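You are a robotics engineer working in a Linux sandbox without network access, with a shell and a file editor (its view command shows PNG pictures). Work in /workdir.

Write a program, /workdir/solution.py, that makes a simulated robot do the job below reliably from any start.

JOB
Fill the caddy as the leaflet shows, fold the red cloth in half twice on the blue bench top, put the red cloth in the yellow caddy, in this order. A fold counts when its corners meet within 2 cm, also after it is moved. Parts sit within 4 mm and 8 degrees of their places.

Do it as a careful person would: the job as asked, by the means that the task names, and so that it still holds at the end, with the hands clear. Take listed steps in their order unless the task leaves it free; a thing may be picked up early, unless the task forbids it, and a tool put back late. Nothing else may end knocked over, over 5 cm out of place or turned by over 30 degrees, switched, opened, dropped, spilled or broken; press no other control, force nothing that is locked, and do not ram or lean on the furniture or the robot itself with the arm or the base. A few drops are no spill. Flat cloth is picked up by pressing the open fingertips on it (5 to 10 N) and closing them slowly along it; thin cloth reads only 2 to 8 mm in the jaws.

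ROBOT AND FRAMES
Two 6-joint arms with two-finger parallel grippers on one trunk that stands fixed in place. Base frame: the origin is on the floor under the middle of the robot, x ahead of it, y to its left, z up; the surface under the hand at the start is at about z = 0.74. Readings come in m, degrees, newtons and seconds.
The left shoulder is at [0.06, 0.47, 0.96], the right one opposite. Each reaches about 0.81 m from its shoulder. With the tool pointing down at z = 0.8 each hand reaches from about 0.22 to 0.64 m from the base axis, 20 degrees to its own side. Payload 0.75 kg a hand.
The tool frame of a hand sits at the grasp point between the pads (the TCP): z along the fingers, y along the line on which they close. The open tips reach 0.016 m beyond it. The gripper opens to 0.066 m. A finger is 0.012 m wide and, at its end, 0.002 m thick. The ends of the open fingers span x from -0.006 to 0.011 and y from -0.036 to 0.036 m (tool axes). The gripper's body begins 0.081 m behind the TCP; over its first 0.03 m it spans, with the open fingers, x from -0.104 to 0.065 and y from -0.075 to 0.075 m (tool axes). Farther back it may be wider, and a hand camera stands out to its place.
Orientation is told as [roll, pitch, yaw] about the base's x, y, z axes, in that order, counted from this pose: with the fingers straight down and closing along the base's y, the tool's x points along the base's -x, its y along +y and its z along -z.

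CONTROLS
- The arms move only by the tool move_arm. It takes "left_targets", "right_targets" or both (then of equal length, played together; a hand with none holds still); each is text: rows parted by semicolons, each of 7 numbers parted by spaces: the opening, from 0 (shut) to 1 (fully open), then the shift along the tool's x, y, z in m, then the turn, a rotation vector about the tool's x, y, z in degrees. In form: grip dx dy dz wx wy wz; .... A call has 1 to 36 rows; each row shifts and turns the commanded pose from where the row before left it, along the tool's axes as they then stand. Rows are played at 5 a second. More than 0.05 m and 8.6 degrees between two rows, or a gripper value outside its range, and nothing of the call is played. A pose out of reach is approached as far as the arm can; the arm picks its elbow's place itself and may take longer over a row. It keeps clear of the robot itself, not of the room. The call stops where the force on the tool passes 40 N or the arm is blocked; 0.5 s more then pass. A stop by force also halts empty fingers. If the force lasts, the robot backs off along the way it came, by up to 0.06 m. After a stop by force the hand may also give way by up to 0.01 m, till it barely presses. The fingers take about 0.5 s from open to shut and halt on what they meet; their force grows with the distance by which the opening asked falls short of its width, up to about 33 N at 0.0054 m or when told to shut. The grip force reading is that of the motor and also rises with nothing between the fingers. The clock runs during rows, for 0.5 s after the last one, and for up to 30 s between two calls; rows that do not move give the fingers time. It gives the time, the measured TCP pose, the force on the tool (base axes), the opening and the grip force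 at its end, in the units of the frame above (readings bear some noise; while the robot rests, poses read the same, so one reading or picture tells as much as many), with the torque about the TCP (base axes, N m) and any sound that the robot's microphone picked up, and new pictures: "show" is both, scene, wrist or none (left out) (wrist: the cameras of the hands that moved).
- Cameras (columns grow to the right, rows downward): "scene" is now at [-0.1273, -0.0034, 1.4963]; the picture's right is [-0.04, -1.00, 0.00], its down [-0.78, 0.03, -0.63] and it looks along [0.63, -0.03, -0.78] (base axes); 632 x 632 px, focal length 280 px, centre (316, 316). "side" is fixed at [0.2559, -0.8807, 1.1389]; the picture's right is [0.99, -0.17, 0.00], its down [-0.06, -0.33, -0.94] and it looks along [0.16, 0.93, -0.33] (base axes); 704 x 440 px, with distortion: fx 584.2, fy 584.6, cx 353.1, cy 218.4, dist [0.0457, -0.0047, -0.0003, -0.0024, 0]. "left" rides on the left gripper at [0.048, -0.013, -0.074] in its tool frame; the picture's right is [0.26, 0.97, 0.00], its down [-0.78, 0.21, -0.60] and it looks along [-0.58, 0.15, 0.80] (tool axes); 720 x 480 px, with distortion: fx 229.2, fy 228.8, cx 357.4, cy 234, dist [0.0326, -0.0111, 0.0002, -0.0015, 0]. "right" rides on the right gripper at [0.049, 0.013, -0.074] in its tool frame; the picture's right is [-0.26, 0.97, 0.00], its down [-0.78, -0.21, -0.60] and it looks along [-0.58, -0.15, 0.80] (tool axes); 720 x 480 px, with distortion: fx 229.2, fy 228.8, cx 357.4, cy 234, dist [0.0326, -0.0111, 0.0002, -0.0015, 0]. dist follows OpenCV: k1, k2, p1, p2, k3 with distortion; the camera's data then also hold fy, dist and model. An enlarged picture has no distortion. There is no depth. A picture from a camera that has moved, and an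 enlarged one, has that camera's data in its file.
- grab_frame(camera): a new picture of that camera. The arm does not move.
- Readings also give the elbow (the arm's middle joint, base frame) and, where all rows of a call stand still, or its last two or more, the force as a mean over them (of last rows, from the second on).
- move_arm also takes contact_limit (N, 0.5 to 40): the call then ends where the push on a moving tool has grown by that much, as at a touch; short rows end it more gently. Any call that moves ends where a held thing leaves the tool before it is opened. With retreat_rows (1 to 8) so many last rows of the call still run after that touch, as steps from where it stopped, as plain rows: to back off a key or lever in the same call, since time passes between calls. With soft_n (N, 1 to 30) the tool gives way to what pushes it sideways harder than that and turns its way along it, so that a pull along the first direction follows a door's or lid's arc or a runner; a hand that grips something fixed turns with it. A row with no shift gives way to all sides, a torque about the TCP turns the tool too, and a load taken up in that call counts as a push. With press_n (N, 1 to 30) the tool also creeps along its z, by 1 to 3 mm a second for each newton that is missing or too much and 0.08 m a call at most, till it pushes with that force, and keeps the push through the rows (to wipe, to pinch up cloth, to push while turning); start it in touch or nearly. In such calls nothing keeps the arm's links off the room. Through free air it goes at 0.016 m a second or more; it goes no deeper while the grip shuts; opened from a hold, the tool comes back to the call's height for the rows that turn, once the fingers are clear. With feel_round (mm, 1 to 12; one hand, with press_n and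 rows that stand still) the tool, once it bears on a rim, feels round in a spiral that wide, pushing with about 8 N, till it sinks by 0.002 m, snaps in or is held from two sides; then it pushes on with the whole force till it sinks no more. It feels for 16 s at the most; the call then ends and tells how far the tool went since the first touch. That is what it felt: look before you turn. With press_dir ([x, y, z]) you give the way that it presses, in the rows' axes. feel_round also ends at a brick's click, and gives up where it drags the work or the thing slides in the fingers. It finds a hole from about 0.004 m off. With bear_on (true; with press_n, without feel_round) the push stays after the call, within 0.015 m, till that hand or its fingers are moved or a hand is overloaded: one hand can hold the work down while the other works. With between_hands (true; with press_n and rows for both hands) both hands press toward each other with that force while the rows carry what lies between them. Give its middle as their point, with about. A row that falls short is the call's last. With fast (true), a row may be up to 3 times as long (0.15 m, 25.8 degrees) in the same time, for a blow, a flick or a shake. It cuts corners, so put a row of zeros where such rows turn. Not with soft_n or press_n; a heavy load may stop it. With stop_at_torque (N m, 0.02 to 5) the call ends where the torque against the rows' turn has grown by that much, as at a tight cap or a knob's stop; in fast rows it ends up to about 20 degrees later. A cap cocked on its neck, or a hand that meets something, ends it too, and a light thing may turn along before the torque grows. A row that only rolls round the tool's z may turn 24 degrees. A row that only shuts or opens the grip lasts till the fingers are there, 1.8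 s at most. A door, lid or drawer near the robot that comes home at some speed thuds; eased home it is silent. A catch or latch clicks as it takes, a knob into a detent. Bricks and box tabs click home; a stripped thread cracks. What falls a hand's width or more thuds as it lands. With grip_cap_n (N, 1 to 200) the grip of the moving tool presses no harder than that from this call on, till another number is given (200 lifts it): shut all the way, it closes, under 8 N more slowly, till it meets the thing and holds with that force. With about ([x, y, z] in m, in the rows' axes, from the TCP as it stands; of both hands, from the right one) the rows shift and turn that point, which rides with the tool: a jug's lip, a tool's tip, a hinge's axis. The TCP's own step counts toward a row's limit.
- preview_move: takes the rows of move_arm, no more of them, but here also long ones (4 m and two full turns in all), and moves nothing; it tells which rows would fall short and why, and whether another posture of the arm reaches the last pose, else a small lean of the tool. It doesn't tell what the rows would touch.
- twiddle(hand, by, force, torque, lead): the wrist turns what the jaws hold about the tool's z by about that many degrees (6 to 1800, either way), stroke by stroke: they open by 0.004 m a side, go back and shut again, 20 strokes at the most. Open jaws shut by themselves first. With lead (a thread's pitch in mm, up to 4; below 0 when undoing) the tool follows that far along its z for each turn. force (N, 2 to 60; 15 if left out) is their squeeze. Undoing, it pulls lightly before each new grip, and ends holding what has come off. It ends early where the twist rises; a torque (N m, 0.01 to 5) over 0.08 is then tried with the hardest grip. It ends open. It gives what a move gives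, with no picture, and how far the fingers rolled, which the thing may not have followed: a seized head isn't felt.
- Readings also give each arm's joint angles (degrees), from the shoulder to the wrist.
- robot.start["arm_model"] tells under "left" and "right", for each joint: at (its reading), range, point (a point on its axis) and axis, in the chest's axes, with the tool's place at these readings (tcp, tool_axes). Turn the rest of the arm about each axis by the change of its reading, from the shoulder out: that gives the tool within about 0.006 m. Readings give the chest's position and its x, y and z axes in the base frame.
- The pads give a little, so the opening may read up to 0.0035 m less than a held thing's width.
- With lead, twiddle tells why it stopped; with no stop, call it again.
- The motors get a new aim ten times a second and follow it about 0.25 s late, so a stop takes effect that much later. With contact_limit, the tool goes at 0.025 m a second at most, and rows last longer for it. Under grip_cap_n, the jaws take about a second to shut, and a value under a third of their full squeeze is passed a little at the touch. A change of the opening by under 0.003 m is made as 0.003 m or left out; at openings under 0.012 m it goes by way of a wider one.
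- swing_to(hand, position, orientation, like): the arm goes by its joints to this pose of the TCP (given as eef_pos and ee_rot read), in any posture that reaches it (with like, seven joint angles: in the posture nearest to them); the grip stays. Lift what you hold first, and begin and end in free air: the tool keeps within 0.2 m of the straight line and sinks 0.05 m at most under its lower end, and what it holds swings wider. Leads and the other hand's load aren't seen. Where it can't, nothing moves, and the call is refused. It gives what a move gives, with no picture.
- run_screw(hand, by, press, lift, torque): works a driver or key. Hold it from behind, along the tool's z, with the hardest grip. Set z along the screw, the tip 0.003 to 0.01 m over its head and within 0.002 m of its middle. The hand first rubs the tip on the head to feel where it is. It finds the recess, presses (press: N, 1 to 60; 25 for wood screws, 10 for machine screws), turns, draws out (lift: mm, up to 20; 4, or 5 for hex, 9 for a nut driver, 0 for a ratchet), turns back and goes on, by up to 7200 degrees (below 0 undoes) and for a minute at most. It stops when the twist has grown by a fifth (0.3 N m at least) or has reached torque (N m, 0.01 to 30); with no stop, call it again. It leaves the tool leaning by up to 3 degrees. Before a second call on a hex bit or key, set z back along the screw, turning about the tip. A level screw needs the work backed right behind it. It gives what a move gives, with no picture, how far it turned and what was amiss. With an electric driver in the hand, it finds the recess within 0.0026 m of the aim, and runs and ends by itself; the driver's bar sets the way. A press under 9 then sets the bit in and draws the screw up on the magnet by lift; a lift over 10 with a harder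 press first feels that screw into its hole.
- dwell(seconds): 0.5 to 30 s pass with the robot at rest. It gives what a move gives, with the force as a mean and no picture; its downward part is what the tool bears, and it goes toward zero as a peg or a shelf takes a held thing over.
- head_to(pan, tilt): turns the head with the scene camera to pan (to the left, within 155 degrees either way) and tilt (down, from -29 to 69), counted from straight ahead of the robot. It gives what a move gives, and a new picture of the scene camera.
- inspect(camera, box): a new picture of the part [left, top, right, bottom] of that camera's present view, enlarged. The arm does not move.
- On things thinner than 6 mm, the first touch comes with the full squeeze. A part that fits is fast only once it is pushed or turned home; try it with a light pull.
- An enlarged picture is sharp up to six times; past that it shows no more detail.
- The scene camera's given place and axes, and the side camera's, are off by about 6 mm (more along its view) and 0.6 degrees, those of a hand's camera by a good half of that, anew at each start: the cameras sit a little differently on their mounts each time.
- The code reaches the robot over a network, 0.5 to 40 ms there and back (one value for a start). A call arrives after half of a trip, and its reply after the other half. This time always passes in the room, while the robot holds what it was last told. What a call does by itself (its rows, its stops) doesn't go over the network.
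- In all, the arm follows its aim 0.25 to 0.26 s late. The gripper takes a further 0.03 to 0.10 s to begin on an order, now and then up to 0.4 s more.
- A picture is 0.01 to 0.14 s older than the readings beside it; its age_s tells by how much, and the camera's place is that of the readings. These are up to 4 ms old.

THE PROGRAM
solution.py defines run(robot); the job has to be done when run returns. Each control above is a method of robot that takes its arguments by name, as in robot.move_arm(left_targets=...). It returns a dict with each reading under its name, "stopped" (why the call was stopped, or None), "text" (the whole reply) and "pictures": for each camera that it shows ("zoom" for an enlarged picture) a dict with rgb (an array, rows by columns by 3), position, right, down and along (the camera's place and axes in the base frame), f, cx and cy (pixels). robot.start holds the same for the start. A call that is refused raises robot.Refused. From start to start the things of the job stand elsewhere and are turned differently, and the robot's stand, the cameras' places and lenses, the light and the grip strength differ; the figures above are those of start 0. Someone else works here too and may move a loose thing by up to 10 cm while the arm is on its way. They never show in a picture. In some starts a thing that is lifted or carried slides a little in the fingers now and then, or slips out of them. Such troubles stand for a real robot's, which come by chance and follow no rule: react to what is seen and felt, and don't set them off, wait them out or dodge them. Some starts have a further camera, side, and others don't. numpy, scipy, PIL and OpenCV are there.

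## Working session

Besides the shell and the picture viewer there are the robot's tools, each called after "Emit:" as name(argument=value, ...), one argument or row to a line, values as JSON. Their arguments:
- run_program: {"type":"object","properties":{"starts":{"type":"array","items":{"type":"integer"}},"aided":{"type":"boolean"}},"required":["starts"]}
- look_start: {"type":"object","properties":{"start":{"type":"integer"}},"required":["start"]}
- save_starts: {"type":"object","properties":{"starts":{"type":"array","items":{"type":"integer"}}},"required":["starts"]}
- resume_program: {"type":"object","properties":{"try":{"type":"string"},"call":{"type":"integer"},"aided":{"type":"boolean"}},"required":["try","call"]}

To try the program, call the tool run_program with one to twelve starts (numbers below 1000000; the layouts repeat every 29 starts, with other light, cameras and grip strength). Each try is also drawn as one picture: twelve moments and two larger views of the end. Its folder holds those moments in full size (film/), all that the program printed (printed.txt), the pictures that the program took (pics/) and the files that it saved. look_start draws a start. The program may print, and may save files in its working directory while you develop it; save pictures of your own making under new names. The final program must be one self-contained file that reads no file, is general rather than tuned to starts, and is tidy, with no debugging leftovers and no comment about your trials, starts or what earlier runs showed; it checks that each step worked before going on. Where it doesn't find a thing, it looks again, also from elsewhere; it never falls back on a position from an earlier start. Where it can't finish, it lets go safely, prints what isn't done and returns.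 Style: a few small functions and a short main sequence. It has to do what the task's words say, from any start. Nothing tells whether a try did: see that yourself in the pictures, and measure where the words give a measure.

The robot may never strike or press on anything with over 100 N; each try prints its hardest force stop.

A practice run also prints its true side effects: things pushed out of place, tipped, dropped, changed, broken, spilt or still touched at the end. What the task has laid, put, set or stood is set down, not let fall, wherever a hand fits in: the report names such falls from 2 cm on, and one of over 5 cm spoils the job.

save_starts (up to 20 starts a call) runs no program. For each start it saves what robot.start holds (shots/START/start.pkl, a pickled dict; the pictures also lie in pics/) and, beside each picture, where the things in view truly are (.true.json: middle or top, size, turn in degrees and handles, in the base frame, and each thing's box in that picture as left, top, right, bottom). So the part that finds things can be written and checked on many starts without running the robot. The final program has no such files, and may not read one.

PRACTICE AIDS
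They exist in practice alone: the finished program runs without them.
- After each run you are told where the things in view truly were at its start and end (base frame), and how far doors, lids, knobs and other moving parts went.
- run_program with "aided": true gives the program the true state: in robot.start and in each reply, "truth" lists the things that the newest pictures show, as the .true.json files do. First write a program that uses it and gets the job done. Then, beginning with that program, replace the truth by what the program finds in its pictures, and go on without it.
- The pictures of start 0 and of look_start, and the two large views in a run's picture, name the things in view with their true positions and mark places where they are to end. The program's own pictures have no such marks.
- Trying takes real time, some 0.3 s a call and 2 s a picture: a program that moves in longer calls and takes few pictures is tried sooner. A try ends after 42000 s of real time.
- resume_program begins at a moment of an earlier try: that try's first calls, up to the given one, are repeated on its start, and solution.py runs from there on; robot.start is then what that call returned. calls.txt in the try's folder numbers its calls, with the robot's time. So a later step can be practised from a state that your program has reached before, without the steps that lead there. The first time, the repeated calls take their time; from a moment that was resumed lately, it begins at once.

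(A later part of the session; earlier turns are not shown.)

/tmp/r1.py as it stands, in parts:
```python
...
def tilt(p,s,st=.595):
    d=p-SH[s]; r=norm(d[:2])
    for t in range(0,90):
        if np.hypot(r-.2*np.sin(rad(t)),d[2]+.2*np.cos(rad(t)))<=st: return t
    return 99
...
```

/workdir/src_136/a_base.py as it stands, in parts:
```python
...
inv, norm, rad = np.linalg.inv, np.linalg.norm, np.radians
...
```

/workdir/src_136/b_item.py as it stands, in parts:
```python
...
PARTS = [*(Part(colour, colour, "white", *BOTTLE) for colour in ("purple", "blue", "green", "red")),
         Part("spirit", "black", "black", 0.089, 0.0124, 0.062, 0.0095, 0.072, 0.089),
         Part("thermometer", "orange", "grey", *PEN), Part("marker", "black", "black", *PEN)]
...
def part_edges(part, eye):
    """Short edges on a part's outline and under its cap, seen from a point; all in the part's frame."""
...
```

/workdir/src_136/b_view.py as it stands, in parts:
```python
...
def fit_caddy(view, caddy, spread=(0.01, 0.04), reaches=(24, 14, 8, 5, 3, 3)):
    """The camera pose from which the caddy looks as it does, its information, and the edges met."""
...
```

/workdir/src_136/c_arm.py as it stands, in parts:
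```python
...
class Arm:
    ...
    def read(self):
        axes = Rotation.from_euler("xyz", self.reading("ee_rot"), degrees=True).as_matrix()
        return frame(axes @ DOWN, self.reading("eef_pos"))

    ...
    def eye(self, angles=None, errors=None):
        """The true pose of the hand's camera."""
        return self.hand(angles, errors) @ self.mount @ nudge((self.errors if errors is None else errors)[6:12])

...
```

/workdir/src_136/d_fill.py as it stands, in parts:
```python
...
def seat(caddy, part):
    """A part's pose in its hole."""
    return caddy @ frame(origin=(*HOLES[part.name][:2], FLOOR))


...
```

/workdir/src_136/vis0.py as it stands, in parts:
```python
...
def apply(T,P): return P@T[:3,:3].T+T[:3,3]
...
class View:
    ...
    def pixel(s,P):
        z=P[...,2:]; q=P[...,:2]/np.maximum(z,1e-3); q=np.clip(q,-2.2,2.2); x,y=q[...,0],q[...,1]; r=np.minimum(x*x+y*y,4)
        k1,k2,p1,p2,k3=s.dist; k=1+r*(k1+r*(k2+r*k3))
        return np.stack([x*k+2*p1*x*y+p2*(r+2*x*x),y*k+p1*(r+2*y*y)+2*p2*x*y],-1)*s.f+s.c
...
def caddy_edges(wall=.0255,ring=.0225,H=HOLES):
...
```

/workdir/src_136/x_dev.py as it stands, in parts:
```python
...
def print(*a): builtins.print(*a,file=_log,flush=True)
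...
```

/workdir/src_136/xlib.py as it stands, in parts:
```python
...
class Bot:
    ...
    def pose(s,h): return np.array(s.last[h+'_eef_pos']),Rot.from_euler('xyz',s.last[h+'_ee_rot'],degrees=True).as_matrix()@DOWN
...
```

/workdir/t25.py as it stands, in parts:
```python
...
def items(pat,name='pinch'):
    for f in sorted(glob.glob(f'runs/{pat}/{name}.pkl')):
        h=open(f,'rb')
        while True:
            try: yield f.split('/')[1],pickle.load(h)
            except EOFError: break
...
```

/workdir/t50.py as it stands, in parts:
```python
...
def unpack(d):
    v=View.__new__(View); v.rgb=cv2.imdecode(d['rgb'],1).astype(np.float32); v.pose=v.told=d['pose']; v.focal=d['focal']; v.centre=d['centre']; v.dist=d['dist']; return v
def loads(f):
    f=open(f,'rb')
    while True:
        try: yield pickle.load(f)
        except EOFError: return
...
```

```bash
cd /workdir && awk '/^loc thermometer/,/^Stopped/' runs/137_start271/log.txt | grep -v "  low" | cut -c1-230 | head -70; echo; grep -B4 -A3 "fallen short" runs/137_start264/log.txt | cut -c1-300
```

```text
loc thermometer [ 0.606 -0.004  0.744] (array([ 1.3,  0.6, -0.2]), -176, 0)
plan right [ 0.461 -0.111  0.745] [44. 40. 40.] 
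take thermometer right 0.74 [-4.7  1.9  4.8  0.3 -0.4 -0. ]
shut r t 255.7 [ 0.601 -0.001  0.865] [-0.8  1.7  0.9  0.   0.2  0.2] F [-2.9, -3.5, 3.8] gap 0.0143 23.6
held 1 0.76 0.75 [ 0.   0.8 -0.9 -1.2  0.5 -0. ] [-1.2  0.  -1.8 -1.5  0.9 -0. ] foot [81.7 -1.4 83.5] cap [ 1. -0.  3.]
held 1 0.8 0.64 [-0.8 -0.5 -0.  -0.3  0.4 -0. ] [11.4  5.5  0.6  2.7 -5.7  0. ] foot [82.4 -1.2 82.9] cap [1.  0.  3.1]
stood thermometer (array([-2. ,  1. , -0.5]), -176, 2)
over 173 1.0
cand thermometer 0.003 0.05 [ 0.604 -0.618  0.743] [ 0.003 -0.003  1.   ]
cand thermometer 0.06 0.05 [ 0.601 -0.615  0.743] [ 0.026 -0.019  0.999]
cand thermometer 0.003 0.04 [ 0.474 -0.596  0.739] [-0.002 -0.002  1.   ]
cand thermometer 0.06 0.04 [ 0.472 -0.595  0.74 ] [ 0.028 -0.012  1.   ]
cand thermometer 0.003 0.0 [ 0.497 -0.683  0.742] [-0.001 -0.001  1.   ]
cand thermometer 0.06 0.0 [ 0.502 -0.689  0.742] [-0.044  0.036  0.998]
cand thermometer 0.003 0.2 [0.59  0.244 0.739] [0.002 0.003 1.   ]
cand thermometer 0.06 0.23 [0.596 0.24  0.739] [-0.064  0.029  0.998]
cand thermometer 0.003 0.09 [ 0.461 -0.505  0.739] [0.    0.002 1.   ]
cand thermometer 0.06 0.13 [ 0.478 -0.525  0.745] [-0.018  0.059  0.998]
cand thermometer 0.003 0.19 [ 0.332 -0.274  0.742] [-0.     0.002  1.   ]
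cand thermometer 0.06 0.24 [ 0.337 -0.279  0.745] [-0.053  0.062  0.997]
cand thermometer 0.003 0.07 [ 0.492 -0.554  0.74 ] [-0.001 -0.001  1.   ]
cand thermometer 0.06 0.07 [ 0.492 -0.548  0.739] [ 0.052 -0.049  0.997]
cand thermometer 0.003 0.07 [ 0.558 -0.567  0.741] [-0.     0.001  1.   ]
cand thermometer 0.06 0.08 [ 0.554 -0.564  0.744] [ 0.027 -0.029  0.999]
cand thermometer 0.003 0.14 [ 0.489 -0.219  0.741] [-0.     0.001  1.   ]
cand thermometer 0.06 0.17 [ 0.493 -0.227  0.74 ] [-0.02   0.058  0.998]
cand thermometer 0.003 0.16 [ 0.486 -0.104  0.743] [-0.002 -0.001  1.   ]
cand thermometer 0.06 0.21 [ 0.48  -0.112  0.74 ] [0.048 0.08  0.996]
cand thermometer 0.003 0.09 [ 0.619 -0.4    0.745] [ 0.001 -0.002  1.   ]
cand thermometer 0.06 0.16 [ 0.616 -0.399  0.745] [ 0.046 -0.052  0.998]
cand thermometer 0.003 0.14 [0.586 0.25  0.74 ] [-0.002 -0.001  1.   ]
cand thermometer 0.06 0.15 [0.58  0.244 0.743] [0.03  0.048 0.998]
cand thermometer 0.003 0.15 [ 0.504 -0.157  0.741] [-0.001  0.003  1.   ]
cand thermometer 0.06 0.2 [ 0.506 -0.15   0.745] [-0.045 -0.059  0.997]
cand thermometer 0.003 0.16 [ 0.541 -0.457  0.744] [0.001 0.002 1.   ]
cand thermometer 0.06 0.34 [ 0.54  -0.462  0.742] [0.067 0.022 0.998]
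cand thermometer 0.003 0.26 [ 0.337 -0.266  0.745] [-0.001  0.001  1.   ]
cand thermometer 0.06 0.27 [ 0.343 -0.266  0.742] [-0.047 -0.014  0.999]
cand thermometer 0.003 0.09 [ 0.296 -0.463  0.739] [-0.002 -0.003  1.   ]
cand thermometer 0.06 0.1 [ 0.299 -0.477  0.739] [-0.029  0.045  0.999]
cand thermometer 0.1 0.47 [ 0.364 -0.573  0.75 ] [-1.     0.017  0.004]
cand thermometer 0.1 0.1 [ 0.512 -0.608  0.737] [0.947 0.307 0.095]
cand thermometer 0.1 0.15 [ 0.199 -0.617  0.739] [0.922 0.381 0.065]
cand thermometer 0.1 0.39 [0.805 0.246 0.754] [-0.932  0.361 -0.025]
cand thermometer 0.1 0.31 [ 0.339 -0.586  0.738] [-0.991  0.105  0.085]
cand thermometer 0.1 0.36 [ 0.303 -0.575  0.749] [-0.999 -0.024 -0.026]
cand thermometer 0.1 0.0 [ 0.671 -0.776  0.737] [-0.726  0.681  0.092]
cand thermometer 0.1 0.06 [ 0.539 -1.027  0.748] [-0.426  0.904  0.024]
cand thermometer 0.1 0.28 [ 0.63  -0.416  0.737] [-0.58   0.811  0.069]
cand thermometer 0.1 0.54 [ 0.467 -0.063  0.756] [-0.997 -0.039 -0.07 ]
cand thermometer 0.1 0.0 [ 0.637 -0.634  0.739] [0.96  0.261 0.097]
cand thermometer 0.1 0.3 [ 0.34  -0.047  0.758] [ 0.973 -0.212 -0.09 ]
cand thermometer 0.1 0.09 [ 0.324 -0.516  0.758] [ 0.845 -0.529 -0.084]
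cand thermometer 0.1 0.08 [ 0.399 -0.516  0.759] [-0.846 -0.524 -0.097]
cand thermometer 0.1 0.2 [ 0.656 -0.231  0.734] [-0.851  0.517  0.093]
cand thermometer 0.1 0.24 [ 0.338 -0.587  0.738] [-0.991  0.108  0.082]
loc thermometer [ 0.467 -0.063  0.749] (array([-117.1,   84.3,   -4.3]), 36, 89)
plan right [ 0.421 -0.11   0.745] [  60. -178.    0.] LYING
take thermometer right 0.47 [-5.6 -7.2 -6.4  0.1 -1.6 -2.5]
TEXT 333.5 right hand out of reach, approached as far as the arm can: row 1 (row 1: the arm would meet the robot's body; short by 0.004 m and 1.0 degrees)
TEXT 334.2 right hand out of reach, approached as far as the arm can: row 1 (row 1: the arm would meet the robot's body; short by 0.023 m and 1.0 degrees)
a hand has fallen short of its aim; trying again
over 173 1.1
cand thermometer 0.003 0.0 [ 0.401 -0.65   0.743] [ 0.002 -0.002  1.   ]
cand thermometer 0.06 0.0 [ 0.401 -0.65   0.739] [ 0.021 -0.04   0.999]
cand thermometer 0.003 0.01 [ 0.501 -0.612  0.744] [-0.001  0.     1.   ]
cand thermometer 0.06 0.04 [ 0.489 -0.595  0.739] [ 0.031 -0.054  0.998]
cand thermometer 0.003 0.01 [ 0.562 -0.752  0.745] [ 0.001 -0.002  1.   ]
cand thermometer 0.06 0.05 [ 0.589 -0.724  0.741] [-0.057 -0.065  0.996]
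cand thermometer 0.003 0.21 [ 0.481 -0.143  0.742] [ 0.    -0.003  1.   ]

C over 678.0 [381, -169, 246] rel [[-2, -9, -12], [-1, 0, -6], [-1, -5, -6]] S 15 pairs 8 11 0.986 0.14 ('inF', [107, -136], [[215, -125], [144, -94], [34, -192], [164, -241]])
laid l t 682.5 [ 0.295 -0.072  0.777] [ 1.6 -2.9  4.  -0.8 -0.5 -0.2] F [2.8, -6.2, 5.4] gap 0.0044 27.1
C laid 682.5 [283, -73, 59] rel [[-5, -4, -13], [-3, 2, -3], [-3, -2, -6]] S 14 pairs 7 12 0.799 0.23 ('inF', [13, -32], [[160, -151], [124, 9], [12, -29], [12, -171]])
TEXT 684.9 left hand out of reach, approached as far as the arm can: row 3 (row 3: the arm would meet the robot's body; short by 0.007 m and 0.0 degrees)
a hand has fallen short of its aim; trying again
C see 692.9 [256, -59, 12] rel [[1, -12, -6], [-2, -2, -5], [2, -7, -3]] S 13 pairs 8 10 0.78 0.25 
  seen [[5, 0], [9, 0], [26, -9], [5, 0]] box-own [3, 2] [44, -156] size [166, 160] 14
C bay 692.9 [256, -59, 12] rel [[1, -12, -6], [-2, -2, -5], [2, -7, -3]] S 13 pairs 8 10 0.78 0.25 ('inF', [-82, 67], [[91, -66], [53, 98], [-82, 72], [-58, -85]])
```

```bash
cd /workdir && awk '/^loc thermometer/,/^seated thermometer/' runs/137_start273/log.txt | cut -c1-170 | head -64
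```

```text
loc thermometer [ 0.67  -0.229  0.743] (array([ 6.8, -0.7, -1.1]), -176, 0)
plan right [ 0.41  -0.341  0.745] [25. 20. 20.] 
take thermometer right 0.71 [-6.7 -0.7  4.4  0.1 -0.6 -0. ]
shut r t 230.7 [ 0.665 -0.228  0.863] [ 1.   1.9  0.4  0.4 -0.5  0.5] F [-10.2, -5.2, 0.5] gap 0.0146 23.5
held 2 0.73 0.72 [-0.7  0.8 -0.8 -0.6  0.6 -0. ] [-1.5  0.7 -0.6 -0.6  0.9 -0. ] foot [ 53.1  -0.8 102.9] cap [2.5 0.3 0.8]
hole 120 [-3.4  2.2 -0.8 -0.3 -0.5 -0.1] [ 1.2 -0.7  0.2]
held 1 0.73 0.71 [-0.   0.1  0.3  0.1 -0.2  0. ] [-0.5  0.   0.2  0.1  0.1  0. ] foot [ 53.   -0.7 102.7] cap [2.7 0.3 0.4]
hole 119 [-2.9  1.8 -0.5 -0.4 -0.4 -0.1] [-0.1  0.6 -0.1]
held 1 0.7 0.7 [ 1.3  0.2 -0.1  0.1 -0.6 -0. ] [ 1.5  0.2 -0.   0.1 -0.7 -0. ] foot [ 51.9  -0.9 103.3] cap [2.7 0.2 0.5]
hole 103 [-1.2  2.1  0.3 -0.6  0.  -0. ] [ 0.2  0.  -0.2]
  low [-0.1 -0.2 38.5] 0.002 0.0 [0.3, -1.3, 5.1]
  low [ 0.1  0.1 36.6] 0.002 0.1 [0.6, 0.3, 5.7]
  low [ 1.   0.5 34.3] 0.002 0.0 [0.8, 0.2, 5.6]
  low [-0.1  0.4 31.8] 0.002 0.0 [0.5, -0.2, 5.5]
  low [-0.2 -0.2 30.6] 0.002 0.8 [0.5, 1.1, 7.0]
  low [ 1.9  0.2 30.8] 0.002 2.8 [0.0, -0.2, 9.5]
  low [ 2.9  0.6 30.5] 0.002 4.7 [-1.6, -1.6, 12.0]
left thermometer 30.5
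TEXT 263.7 the right tool went since the first touch: [-0.0056, 0.0014, -0.0052]
felt-in thermometer 25.2
held 4 0.77 0.77 [ 2.7 -2.2  5.1 -1.1 -1.8 -0. ] [ 3.3 -2.   5.2 -1.  -2.1  0.1] foot [49.3 -3.7 99.1] cap [ 0.9  0.6 -4. ]
hole 118 [-3.4  2.4 -0.9 -0.4 -0.5 -0.2] [-0.2 -0.2  0.5]
held 2 0.76 0.69 [ 1.3  0.4 -0.   0.2 -0.7  0. ] [ 5.4  1.   0.4  0.6 -3.1 -0. ] foot [48.1 -3.8 99.7] cap [ 1.   0.6 -4.1]
hole 115 [-2.6  1.5 -0.4 -0.4 -0.3 -0.1] [ 0.2  0.3 -0.3]
held 2 0.68 0.74 [-2.5 -0.5 -0.1 -0.3  1.4  0. ] [ 1.8  0.3  0.   0.1 -1.  -0. ] foot [51.6 -3.3 98.1] cap [ 0.7  0.6 -3.8]
hole 110 [-1.   2.1  0.7 -0.6  0.1 -0.2] [-0.1  0.3 -0.6]
  low [ 0.2  0.3 38.8] 0.002 0.0 [0.0, -0.9, 4.8]
  low [ 0.2 -0.4 36.8] 0.002 0.1 [0.6, 1.3, 5.5]
  low [ 0.2 -0.5 35.2] 0.002 0.5 [0.6, -0.3, 5.8]
  low [ 0.1 -0.5 33.5] 0.002 0.8 [0.7, -1.0, 5.9]
  low [ 0.7 -0.2 31.6] 0.002 0.8 [0.9, -0.8, 5.5]
  low [ 0.4 -0.3 31.2] 0 0.4 [-0.1, -0.5, 5.3]
  low [ 0.9 -0.1 31.2] 0.002 2.4 [0.2, -1.0, 8.1]
  low [ 2.7  1.  31.2] 0.002 4.3 [0.8, 0.2, 10.7]
  low [ 3.6  1.8 31. ] 0.002 6.4 [1.3, 0.6, 13.4]
left thermometer 31.0
STOP 293.1 stopped in row 2 (right hand): it sank and bears again, or is held from two sides; the com [([0.3924, -0.3493, 0.8797], [1.0, 0.4, 4.2])]
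TEXT 293.1 the right tool went since the first touch: [-0.0043, -0.0033, -0.0067]
felt-in thermometer 24.3
held 6 0.58 0.61 [ 1.   5.2  5.2  3.  -0.5  0. ] [ 4.6  6.2  0.3  3.7 -3.5  0. ] foot [44.6  1.  95.7] cap [-1.   0.  -8.7]
hole 132 [-2.7  2.3 -0.5 -0.5 -0.3 -0.1] [ 0.  -0.3  0.7]
held 3 0.72 0.71 [ 0.5  0.2  1.3  0.3 -1.   0. ] [ 5.9  1.4  1.6  0.9 -4.   0. ] foot [43.6  1.  94.7] cap [ -0.1   0.2 -10.5]
hole 119 [-1.4  1.8  0.4 -0.5 -0.  -0.1] [-0.1  0.1 -0.6]
held 3 0.66 0.7 [ 0.7  0.2  1.3  0.3 -1.1  0. ] [ 5.8  1.3  1.6  0.9 -3.9  0. ] foot [43.4  1.  94.9] cap [ -0.1   0.3 -10.5]
hole 114 [-2.1  1.2 -0.3 -0.3 -0.2 -0.1] [ 0.1 -0.1  0.5]
  low [ 1.1  0.8 39.7] 0.002 0.0 [1.0, -1.1, 6.0]
  low [-0.1  0.3 37.3] 0.002 0.0 [-0.2, 0.0, 3.4]
  low [-0.3  0.2 35.5] 0.002 0.2 [0.6, 1.2, 5.8]
  low [-0.6 -0.3 33.2] 0.002 0.0 [-0.8, -0.8, 5.2]
  low [-0.  -1.2 32.7] 0 0.0 [0.1, -1.1, 6.0]
  low [-0.5  0.4 32.5] 0 0.0 [-0.6, -1.2, 2.3]
  low [-0.8  1.1 32.4] 0 0.0 [0.2, 1.0, 4.0]
  low [-0.6  0.1 32.3] 0 0.0 [-1.0, 0.3, 4.9]
  low [-0.6  0.1 32.2] 0 0.0 [-1.6, 0.5, 4.6]
  low [-0.6  0.  32.1] 0 0.0 [-2.8, 0.5, 3.7]
  low [ 1.8 -1.4 32.3] 0 0.1 [-0.2, -1.4, 4.5]
  low [ 0.4  0.3 32.1] 0 0.1 [-0.4, -0.3, 2.4]
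  low [-0.1  0.3 31.1] 0.002 1.2 [-1.5, -0.4, 3.8]
  low [-0.6  0.1 30.5] 0.002 2.5 [-2.0, -0.3, 6.5]
  low [ 2.   1.2 30.1] 0.002 3.7 [-0.6, 0.3, 10.0]
  low [ 4.3  1.5 30.1] 0.002 5.8 [1.7, 1.3, 12.9]
left thermometer 30.1
TEXT 327.7 the right tool went since the first touch: [0.0017, 0.0046, -0.0049]
felt-in thermometer 25.5
```

```bash
cd /workdir && cat src/b_item.py | sed -n 1,148p; grep -n "def fit_caddy" -B32 -A22 src/b_view.py | cut -d- -f2-
```

```text
# ---------------------------------------------------------------- the parts

Part = collections.namedtuple("Part", "name cap body height radius shoulder cap_radius cap_foot grip")
BOTTLE = (0.085, 0.0177, 0.06, 0.0135, 0.07, 0.087)
PEN = (0.125, 0.0067, 0.1, 0.0077, 0.1, 0.114)
PARTS = [*(Part(colour, colour, "white", *BOTTLE) for colour in ("purple", "blue", "green", "red")),
         Part("spirit", "black", "black", 0.089, 0.0124, 0.062, 0.0095, 0.072, 0.089),
         Part("thermometer", "orange", "grey", *PEN), Part("marker", "black", "black", *PEN)]

UPRIGHT = [np.eye(3)]               # the axes of a part that stands, and of one that has fallen over
LYING = [turn(UP * yaw) @ turn([0, np.pi / 2, 0]) for yaw in rad(np.arange(0, 360, 6))]

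PALETTE = [                         # how things show, in shade and in gloss
    ("bench", 130, 155, 180), ("bench", 158, 176, 200), ("white", 215, 215, 215), ("grey", 115, 120, 132),
    ("black", 55, 52, 56), ("black", 85, 84, 90), ("yellow", 200, 175, 50), ("yellow", 235, 225, 150),
    ("yellow", 160, 130, 30), ("orange", 225, 135, 50), ("orange", 230, 160, 95), ("purple", 170, 88, 208),
    ("purple", 170, 122, 205), ("blue", 70, 125, 215), ("blue", 105, 155, 230), ("green", 80, 187, 117),
    ("green", 104, 182, 146), ("red", 217, 86, 85), ("red", 225, 135, 133)]


def colours(view):
    """For each pixel, the name of the nearest colour of the palette; the bench sets the white balance."""
    def tone(rgb):
        return np.log(np.asarray(rgb) + 12) @ [[1.6, 0, 0.15], [-1.6, 1, 0.15], [0, -1, 0.15]]

    ahead = view.on_plane(np.indices(view.rgb.shape[:2])[::-1].transpose(1, 2, 0), BENCH)[..., 0]
    bench = view.rgb[(view.rgb[..., 2] > 1.1 * view.rgb[..., 0] + 5) & (ahead > 0.25) & (ahead < 0.85)]
    gains = PALETTE[0][1:] / np.median(bench, 0) if len(bench) else np.ones(3)
    tones = tone(view.rgb * np.sqrt(gains * gains.mean()))
    return np.array([name for name, *_ in PALETTE])[np.argmin([norm(tones - tone(rgb), axis=2) for _, *rgb in PALETTE], 0)]


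def coverage(view, mask, feet, axis, heights, widths):
    """For each foot of a part, the share of points at these heights and sideways offsets that fall on the mask."""
    sides = unit(np.cross(axis, feet - view.pose[:3, 3]))[:, None]
    height, width = np.array(list(itertools.product(heights, widths))).T[..., None]
    return np.nan_to_num(sample(mask.astype(np.float32), view.pixel(feet[:, None] + axis * height + sides * width))).mean(1)


def likeness(view, masks, part, feet, axis):
    """For each foot, how well the colours on and round the part's cap and body fit, from 0 to 1."""
    def share(which, heights, widths):
        return coverage(view, masks[which], feet, axis, heights, widths)

    cap, body = np.linspace(part.cap_foot, part.height, 4), np.linspace(part.height - 0.08, part.cap_foot - 0.025, 5)
    inside, outside = np.array([-0.7, 0, 0.7]), np.array([-1, 1])
    return (share(0, cap, inside * part.cap_radius) * (0.4 + 0.6 * share(1, body, inside * part.radius))
            * (1 - share(0, cap, outside * (part.cap_radius + 0.004)))
            * (1 - share(0, [part.height + 1.5 * part.cap_radius + 0.004], inside * part.cap_radius) / 2)
            * (1 - share(1, body, outside * (part.radius + 0.004))))


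def find_part(view, part, attitudes):
    """The likeliest poses of a part in a picture, best first; it is UPRIGHT or LYING."""
    tones = colours(view)
    masks, cap = (tones == part.cap, tones == part.body), (part.cap_foot + part.height) / 2
    height = BENCH + 0.002 + (cap if attitudes is UPRIGHT else part.radius)
    caps = view.on_plane(np.argwhere(masks[0][::2, ::2])[:, ::-1] * 2, height)
    caps = caps[(caps[:, 0] > 0.17) & (caps[:, 0] < 0.8)][:30000]
    caps = caps[::1 + len(caps) * len(attitudes) // 200000]
    scores = np.array([likeness(view, masks, part, caps - axes[:, 2] * cap, axes[:, 2]) for axes in attitudes if len(caps)])
    for _ in range(4):
        if scores.max(initial=0) > 0.15:
            which, where = np.unravel_index(scores.argmax(), scores.shape)
            yield frame(attitudes[which], caps[where]) @ frame(origin=-UP * cap)
            scores = scores * (norm(caps - caps[where], axis=1) > 0.03)


def cap_cover(view, part, pose):
    """The share of a part's cap that shows in its colour."""
    return coverage(view, colours(view) == part.cap, pose[None, :3, 3], pose[:3, 2],
                    np.linspace(part.cap_foot + 0.003, part.height, 5), np.linspace(-0.6, 0.6, 5) * part.cap_radius)[0]


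def plausible(view, part, pose):
    """Whether the cap has its colour there, and a fallen part has bench, caddy or cloth on both sides."""
    ground = (colours(view) == "bench") | (yellowness(view.rgb) > 0.17) | (redness(view.rgb) > 0.2)
    beside = coverage(view, ground, pose[None, :3, 3], pose[:3, 2], np.linspace(-0.015, part.height + 0.015, 9),
                      np.array([-1, 1]) * (part.radius + 0.015))
    return cap_cover(view, part, pose) > 0.22 and (pose[2, 2] > 0.5 or beside[0] > 0.5)


def settled(view, part, pose):
    """A part's seen pose, made upright; or else made level and slid along the line of sight onto the bench."""
    axes, cap, eye = UPRIGHT[0], apply(pose, UP * part.grip), view.pose[:3, 3]
    if pose[2, 2] < 0.5:
        axes = turn(UP * heading(pose[:, 2])) @ LYING[0]
        cap = eye + (cap - eye) * (BENCH + 0.002 + part.radius - eye[2]) / (cap - eye)[2]
    return frame(axes, cap) @ frame(origin=-UP * part.grip)


def part_edges(part, eye):
    """Short edges on a part's outline and under its cap, seen from a point; all in the part's frame."""
    facing, edges = heading(eye), []
    for radius, low, high in ((part.radius, 0.001, part.shoulder), (part.cap_radius, part.cap_foot, part.height - 0.001)):
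        half = np.arccos(min(radius / norm(eye[:2]), 1))
        for side, z in itertools.product((-half, half), np.arange(low + 0.002, high - 0.002, 0.002)):
            edges.append([along(facing + side) * radius + UP * (z + end) for end in (0, 0.0005)])
        rims = [(low, eye[2] > 0 or low > 0.001)] + [(high, eye[2] < high)] * (low > 0.001)
        for z, near in rims:
            for angle in np.linspace(-half, half, 20) if near else np.linspace(half, 2 * np.pi - half, 28):
                edges.append([along(facing + angle + end) * radius + UP * z for end in (-0.02, 0.02)])
    return np.transpose(edges, (1, 0, 2))


def contrast(before, after):
    """Over 1 where two colours differ clearly."""
    return norm(before - after, axis=-1) / (0.0125 * (before + after).mean(-1) + 2)


def fit_part(view, part, pose, spread):
    """A part's pose (origin at its foot) fitted to a picture, and the share of its edges there that were met.

    The spread bounds the shift of its top and its lean from the given pose.
    """
    edges = part_edges(part, apply(inv(pose), view.pose[:3, 3])) - UP * part.height
    smooth, blurred = (cv2.GaussianBlur(view.rgb, (0, 0), sigma) for sigma in (1, 2.5))
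    steps = np.random.default_rng(0).uniform(-1, 1, (3000, 6)) * np.r_[spread, 0]
    tops = pose @ frame(origin=UP * part.height) @ np.array([nudge(step) for step in steps])
    middle, normal = middles(view.pixel(apply_each(tops, edges[:, ::2])))
    scores = np.nansum(np.minimum(contrast(sample(blurred, middle + 2 * normal), sample(blurred, middle - 2 * normal)), 6), 1)

    def strength(pixels):
        rows = sample(smooth, pixels)
        return np.log2(1 + contrast(rows[:, :-4], rows[:, 4:]))

    fits = []
    for top in tops[np.argsort(-scores)[:6]]:
        x, _, met = fit_edges(lambda x: view.pixel(apply(top @ nudge(np.r_[x, 0]), edges)), strength,
                              np.array(spread) / 2, (10, 6, 4, 3, 3))
        top = top @ nudge(np.r_[x, 0])
        shown = np.isfinite(sample(smooth[..., 0], view.pixel(apply(top, edges)))).mean()
        fits.append((top @ frame(origin=-UP * part.height), met.mean() / max(shown, 0.6)))
    return max(fits, key=lambda fit: fit[1])


def fit_near(view, part, pose):
    """The same for a part near a pose; where its edges are faint, the search starts from its colours."""
    fits = [fit_part(view, part, pose, (0.015, 0.015, 0.009, 0.02, 0.02))]
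    if fits[0][1] < 0.55:
        fits += [fit_part(view, part, pose, spread)
                 for spread in ((0.027, 0.027, 0.012, 0.03, 0.03), (0.012, 0.012, 0.009, 0.13, 0.13))]
        seeded = [fit_part(view, part, guess, (0.004, 0.004, 0.008, 0.02, 0.02))
                  for guess in find_part(view, part, UPRIGHT if pose[2, 2] > 0.5 else LYING)]
        fits += [fit for fit in seeded if norm((fit[0] - pose)[:2, 3]) < 0.03]
    return max(fits, key=lambda fit: fit[1])


               key=lambda fit: fit[2].sum())


# ---------------------------------------------------------------- the caddy

def caddy_edges(eye):
    """Short edges on the caddy's outline and round its holes, seen from a point; all in the caddy's frame.

    The yellow lies to their left. Also tells which of them are rims of plain holes.
    """
    corners = [(-0.13, -0.124), (0.07, -0.124), (0.13, -0.124), (0.13, 0.124), (0.07, 0.124), (-0.13, 0.124)]
    edges = []
    for a, b in itertools.pairwise(np.insert(corners + corners[:1], 2, 0, axis=1)):
        height = 0 if np.cross(eye - a, b - a)[2] > 0 else RIM if min(a[0], b[0]) > 0 else WALL
        shares = np.arange(0.0035, norm(b - a), 0.007)
        edges += [(a + unit(b - a) * share + UP * height, unit(b - a), False) for share in shares]
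    for (x, y, radius), angle in itertools.product(HOLES.values(), rad(np.arange(0, 360, 12))):
        plain = radius < 0.015
        edges.append(([x, y, RIM] + along(angle) * (radius if plain else 0.0227), along(angle - np.pi / 2), plain))
    points, ways, plain = map(np.array, zip(*edges))
    return points + 0.0005 * np.array([-1, 1])[:, None, None] * ways, plain


def best_overlap(view, poses, blur=2):
    """Of many similar poses of the caddy, the one whose edges lie best on the picture's."""
    edges, plain = caddy_edges(apply(inv(poses[len(poses) // 2]), view.pose[:3, 3]))
    score = cv2.GaussianBlur(np.clip(yellowness(view.rgb), 0, 0.2), (0, 0), blur)
    middle, normal = middles(view.pixel(apply_each(poses, edges[:, ~plain])))
    inner, outer = (sample(score, middle + side * blur * normal) for side in (-1.5, 1.5))
    return poses[np.argmax(np.nansum(inner - outer, 1))]


147:def fit_caddy(view, caddy, spread=(0.01, 0.04), reaches=(24, 14, 8, 5, 3, 3)):
    """The camera pose from which the caddy looks as it does, its information, and the edges met."""
    edges, plain = caddy_edges(apply(inv(caddy), view.pose[:3, 3]))
    edges = apply(caddy, edges)

    def strength(pixels):
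        rows = sample(view.rgb, pixels)
        wide = np.pad(rows, ((0, 0), (8, 3), (0, 0)), "edge")
        yellow, red = yellowness(wide), wide[..., 0] + 1
        inner = np.minimum(yellow[:, :-15], yellow[:, 5:-10])
        fall = np.where(plain[:, None], 1 - red[:, 15:] / red[:, 5:-10], inner - yellow[:, 15:])
        return norm(rows[:, :-4] - rows[:, 4:], axis=2) / 12 * np.clip(fall / 0.08 - 1, 0, 1) * (inner > 0.06)

    x, information, met = max((fit_edges(lambda x: view.pixel(edges, view.pose @ nudge(x)), strength, np.repeat(spread, 3),
                                         reaches[first:]) for first in range(len(reaches) - 2)), key=lambda fit: fit[2].sum())
    return view.pose @ nudge(x), information, met


def search_caddy(view, caddy):
    """The same for a camera whose pose is only roughly known."""
    spins = turn(rad(list(itertools.product(range(-8, 9), range(-8, 9), range(-10, 11, 2)))))
    seen, fits = best_overlap(view, np.array([view.pose @ frame(spin) @ inv(view.pose) @ caddy for spin in spins]), 4), []
    for lean in ((0, 0, 0), (0.04, 0, 0), (-0.04, 0, 0), (0, 0.04, 0), (0, -0.04, 0)):
```

```bash
cd /workdir && cat t50.py | head -20; cat > st9.py <<'E'
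import glob,re,collections,numpy as np
C=collections.defaultdict(list)
for d in sorted(glob.glob('runs/1[1-9][0-9]_*/log.txt')):
    n=d.split('/')[1]
    if n[:3] not in '115 117 121 134 136 137 138 139 140 141 142': continue
    L=open(d).read().split('\n'); cur=collections.defaultdict(str); tilt={}
    for l in L:
        if l.startswith('plan'): t=re.findall(r'\[ *(-?\d+)',l)[1]; side=l.split()[1][0]
        if l.startswith('left '): p=l.split()[1]; cur[p]+='.' if float(l.split()[2])<12 else 'x%.1f'%float(l.split()[2]); tilt[p]=side+t
        if l.startswith('felt-in'): cur[p]+='+' if float(l.split()[2])<12 else '-'
    for p in cur: C[p if p in ('spirit','thermometer','marker') else 'bottle'].append((cur[p],n[:3]+'/'+n[9:],tilt[p],p))
for k,v in C.items():
    print(k,len(v),dict(collections.Counter(x[2] for x in v)),'\n  ',[f'{x[1]} {x[3][:2]} {x[2]} {x[0]}' for x in v if x[0]!='.'])
E
python3 st9.py
```

```text
import sys,pickle,types
src=''.join(open(f'/workdir/src/{n}.py').read() for n in 'a_base b_view b_item c_arm d_fill e_haul f_fold'.split())
exec(src)
np.set_printoptions(precision=3,suppress=True,linewidth=170)
def unpack(d):
    v=View.__new__(View); v.rgb=cv2.imdecode(d['rgb'],1).astype(np.float32); v.pose=v.told=d['pose']; v.focal=d['focal']; v.centre=d['centre']; v.dist=d['dist']; return v
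def loads(f):
    f=open(f,'rb')
    while True:
        try: yield pickle.load(f)
        except EOFError: return
if __name__=='__main__':
  for s in sys.argv[1:]:
    for d in loads(f'runs/{s}/pinch.pkl'):
        c=Cloth(unpack(d['before'])); print(s,c.corners[:,:2].tolist())
        for near,far,side in ((0,3,1),(1,2,-1)):
            outward,farward=c.leftward*side,unit(c.corners[far]-c.corners[near])
            p=c.corners[[near,far]].mean(0)-outward*.036
            print(side,(c.rim(p,farward)-p)@farward,(c.rim(p,-farward)-p)@farward)
        cv2.imwrite('v/a.png',c.view.rgb[...,::-1])
bottle 287 {'r10': 10, 'r0': 254, 'r5': 12, 'r20': 3, 'r25': 4, 'r15': 3, 'r30': 1} 
   ['115/147 re r10 x35.9+', '115/150 bl r0 x30.6+', '115/150 re r20 x16.5+', '115/159 bl r0 x26.7+', '115/163 re r0 x26.8+', '115/172 bl r0 x26.8+', '117/157 re r0 x27.0+', '117/176 pu r10 x27.5+', '117/176 re r15 x14.0+', '117/177 re r15 x20.8+', '117/179 gr r5 x15.1+', '117/179 re r20 x26.7+', '117/180 re r0 x26.7+', '117/187 gr r0 x26.3+', '121/188 gr r0 x25.9+', '121/201 bl r0 x26.5+', '121/201 gr r0 x27.8+', '121/212 re r0 x26.0+', '121/216 pu r0 x18.0+', '121/223 pu r0 x26.8+', '134/236 re r5 x17.8+', '134/241 bl r0 x27.4+', '134/250 re r0 x30.4+', '136/255 re r0 x22.6+', '136/258 pu r5 x27.1+', '136/258 bl r0 x31.1+', '136/258 re r0 x26.7+', '136/260 re r0 x28.2+', '137/263 re r10 x28.4+', '137/264 re r15 x21.5+', '137/266 gr r10 x26.8+', '137/266 re r20 x29.8-x16.5+', '137/267 re r0 x22.4+', '137/269 pu r0 x26.1+', '137/272 re r5 x16.9+']
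spirit 71 {'r0': 60, 'r15': 2, 'r20': 4, 'r25': 2, 'r30': 1, 'r10': 1, 'r5': 1} 
   ['115/150 sp r0 x27.7+', '115/159 sp r0 x26.8+', '115/162 sp r15 x28.5-.', '115/172 sp r0 x28.4-.', '117/162 sp r15 x28.5-.', '117/187 sp r20 x28.1+', '121/188 sp r0 x28.0+', '121/213 sp r0 x26.3+', '134/246 sp r0 x27.4+', '136/251 sp r0 x27.6+', '136/254 sp r0 x27.4+', '137/269 sp r0 x28.6-.', '137/271 sp r0 x29.5+', '137/272 sp r0 x27.3-x27.8-x27.7-x27.8-x26.5+']
thermometer 70 {'r15': 7, 'r20': 13, 'r30': 8, 'r25': 5, 'r0': 36, 'r10': 1} 
   ['115/157 th r20 x31.0-x30.2-x30.9-.', '115/160 th r25 x29.3+', '117/162 th r0 x30.5-.', '117/177 th r0 x32.7-.', '117/182 th r0 x30.2-x23.0+', '117/187 th r10 x41.3-x30.3+', '121/216 th r15 x18.7+', '134/240 th r0 x29.8-.', '136/258 th r15 x30.0-x28.9-x28.9-x12.1+', '137/266 th r20 x31.1-x28.5-x30.4-.', '137/273 th r25 x30.5-x31.0-x30.1-.']
marker 70 {'r25': 6, 'r20': 6, 'r30': 7, 'r0': 47, 'r5': 3, 'r10': 1} 
   ['115/152 ma r30 x32.8-x34.7-.', '117/157 ma r25 x30.6+', '117/182 ma r0 x30.1+', '117/187 ma r5 x35.7+', '121/214 ma r0 x32.4+', '121/223 ma r0 x29.7+', '121/224 ma r20 x30.9-.', '134/249 ma r0 x30.4+', '136/254 ma r0 x30.4+', '136/257 ma r0 x20.9+', '136/258 ma r20 x18.6+', '137/263 ma r25 x29.3+', '137/266 ma r20 x28.3-.', '137/267 ma r0 x33.6-.', '137/273 ma r30 x28.9-.']
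```

```bash
cd /workdir && cat > t70.py <<'E'
from t50 import *
tiles=[]
for spec in sys.argv[1:]:
    n,k,idx=spec.split(':'); part=[p for p in PARTS if p.name.startswith(k)][0]
    H=[d for d in loads(f'runs/{n}/d.pkl') if d['tag']=='held' and d['k']==part.name and norm((d['fit']-seat(d['caddy'],part))[:2,3])<.012]
    d=H[int(idx)]; v=unpack(d); eye,_,met=fit_caddy(v,d['caddy']); im=v.rgb.astype(np.uint8)[...,::-1].copy(); K=3
    im=cv2.resize(im,None,fx=K,fy=K,interpolation=cv2.INTER_CUBIC)
    e,_=caddy_edges(apply(inv(d['caddy']),eye[:3,3])); P=v.pixel(apply(d['caddy'],e),eye)[0]
    for p,m in zip(P,met):
        if np.isfinite(p).all(): cv2.circle(im,tuple(((p+.5)*K).astype(int)),2,(255,0,0) if m else (0,0,255),-1)
    for p in v.pixel(apply(d['fit'],part_edges(part,apply(inv(d['fit']),v.pose[:3,3]))))[0]: cv2.circle(im,tuple(((p+.5)*K).astype(int)),1,(0,255,0),-1)
    c=(v.pixel(d['fit'][:3,3])*K).astype(int)+[0,40]; t=cv2.getRectSubPix(im,(480,480),tuple(c.astype(float))); tiles.append(t); print(spec,len(H),d['truth'].get('tilt'),v.rgb.shape,v.focal)
while len(tiles)%3: tiles.append(tiles[0]*0)
cv2.imwrite('v/a.png',np.vstack([np.hstack(tiles[i:i+3]) for i in range(0,len(tiles),3)]))
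E
python3 t70.py 137_start272:sp:2 137_start272:sp:5 137_start273:th:2 137_start273:th:5 137_start266:th:2 136_start258:th:2
```

```text
137_start272:sp:2 15 2 (482, 720, 3) [448. 448.]
137_start272:sp:5 15 2 (482, 720, 3) [441.1 441.1]
137_start273:th:2 12 1 (482, 720, 3) [397.6 397.6]
137_start273:th:5 12 2 (482, 720, 3) [378.2 378.2]
137_start266:th:2 12 0 (482, 720, 3) [395.6 395.6]
136_start258:th:2 11 0 (482, 720, 3) [374.3 374.3]
```

View /workdir/v/a.png

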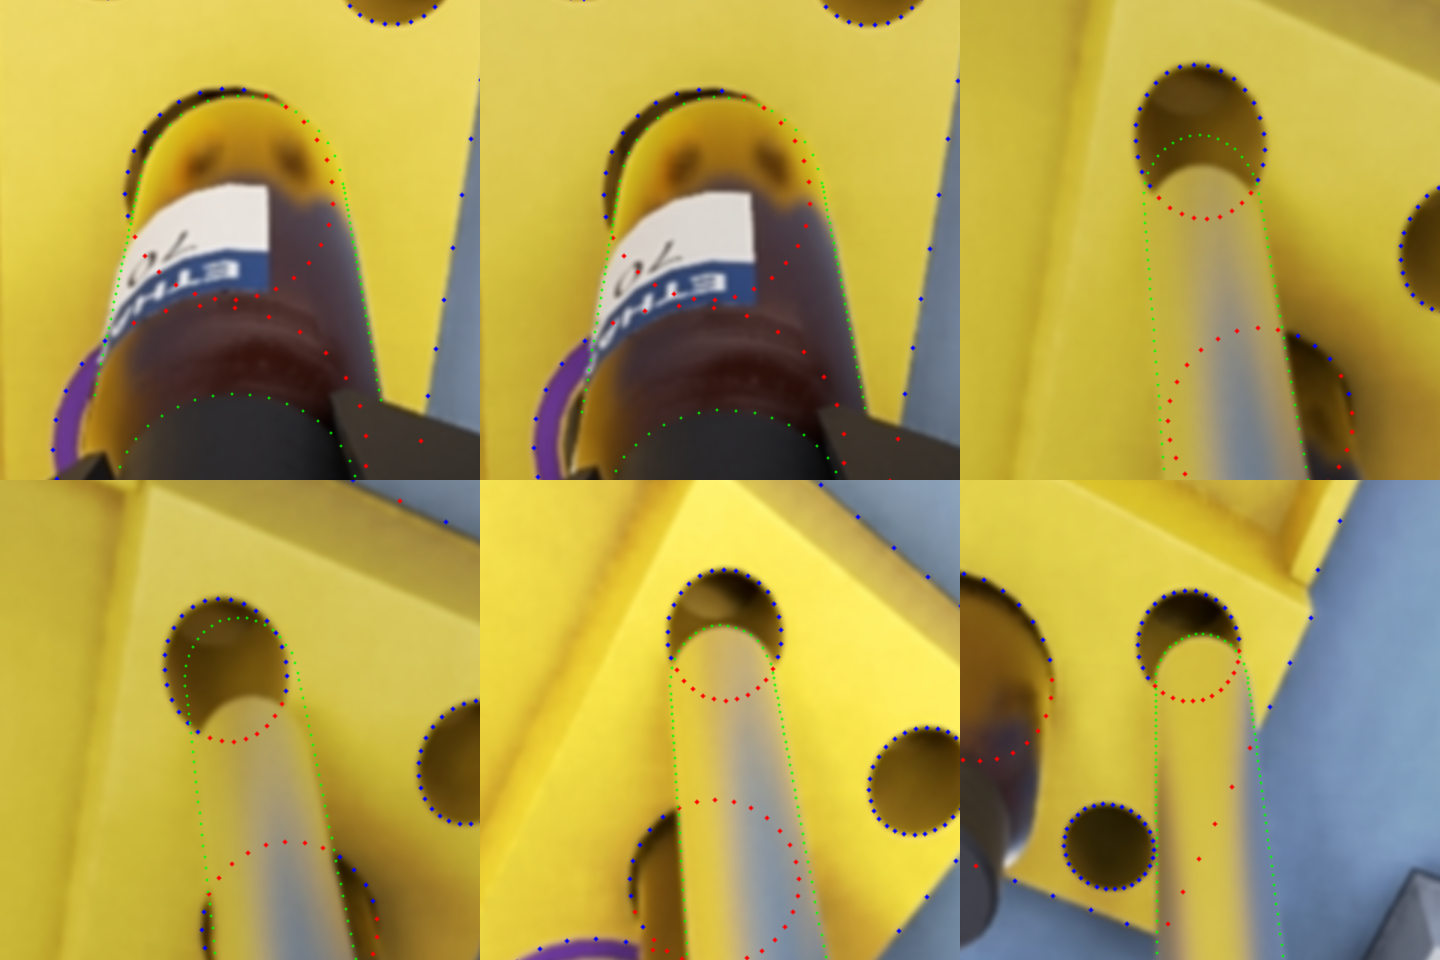

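```bash
cd /workdir && awk '/^loc thermometer/,/^stood/' runs/137_start271/log.txt | sed -n 1,26p | cut -c1-150; awk '$2>268 && $2<283' runs/137_start271/calls.txt | cut -c1-200 | tail -12; grep -h "^stood" runs/1{15,17,21,34,36,37}_*/log.txt | awk '{print $2,$NF}' | sort | uniq -c
```

```text
loc thermometer [ 0.606 -0.004  0.744] (array([ 1.3,  0.6, -0.2]), -176, 0)
plan right [ 0.461 -0.111  0.745] [44. 40. 40.] 
take thermometer right 0.74 [-4.7  1.9  4.8  0.3 -0.4 -0. ]
shut r t 255.7 [ 0.601 -0.001  0.865] [-0.8  1.7  0.9  0.   0.2  0.2] F [-2.9, -3.5, 3.8] gap 0.0143 23.6
held 1 0.76 0.75 [ 0.   0.8 -0.9 -1.2  0.5 -0. ] [-1.2  0.  -1.8 -1.5  0.9 -0. ] foot [81.7 -1.4 83.5] cap [ 1. -0.  3.]
held 1 0.8 0.64 [-0.8 -0.5 -0.  -0.3  0.4 -0. ] [11.4  5.5  0.6  2.7 -5.7  0. ] foot [82.4 -1.2 82.9] cap [1.  0.  3.1]
  low [-0.5  0.  30.2] 0.002 0.0 [1.6, 3.4, 3.9]
  low [-0.6  0.4 28.1] 0.002 0.0 [0.5, 2.9, 4.6]
  low [-0.3 -0.5 26.1] 0.002 0.0 [-0.4, 2.4, 4.1]
  low [-0.9  0.6 23.9] 0.002 0.0 [0.4, 2.6, 3.6]
  low [-1.6  1.2 22.3] 0.002 0.3 [-0.8, 1.4, 5.0]
  low [-0.3  1.3 22.5] 0.002 2.4 [0.9, 2.8, 6.0]
  low [-0.8  2.7 22.2] 0.002 4.2 [-0.4, 3.5, 7.4]
  low [ 1.3 -0.9 22.3] 0.002 6.4 [-3.4, -0.7, 9.8]
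stood thermometer (array([-2. ,  1. , -0.5]), -176, 2)
loc thermometer [ 0.467 -0.063  0.749] (array([-117.1,   84.3,   -4.3]), 36, 89)
plan right [ 0.421 -0.11   0.745] [  60. -178.    0.] LYING
take thermometer right 0.47 [-5.6 -7.2 -6.4  0.1 -1.6 -2.5]
TEXT 333.5 right hand out of reach, approached as far as the arm can: row 1 (row 1: the arm would meet the robot's body; short by 0.004 m and 1.0 degr
TEXT 334.2 right hand out of reach, approached as far as the arm can: row 1 (row 1: the arm would meet the robot's body; short by 0.023 m and 1.0 degr
a hand has fallen short of its aim; trying again
over 173 1.1
cand thermometer 0.003 0.0 [ 0.401 -0.65   0.743] [ 0.002 -0.002  1.   ]
cand thermometer 0.06 0.0 [ 0.401 -0.65   0.739] [ 0.021 -0.04   0.999]
cand thermometer 0.003 0.01 [ 0.501 -0.612  0.744] [-0.001  0.     1.   ]
cand thermometer 0.06 0.04 [ 0.489 -0.595  0.739] [ 0.031 -0.054  0.998]
248 271.8 s move_arm
249 271.8 s inspect
250 273.5 s move_arm
251 275.5 s move_arm
252 277.8 s swing_to
253 277.8 s inspect
254 278.2 s inspect
255 278.7 s inspect
256 279.3 s inspect
257 279.8 s inspect
258 282.9 s swing_to
259 282.9 s inspect
      9 marker 0)
     30 marker 1)
      9 marker 2)
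      4 marker 3)
      1 purple 0)
      1 spirit 1)
      6 thermometer 0)
     22 thermometer 1)
     13 thermometer 2)
```

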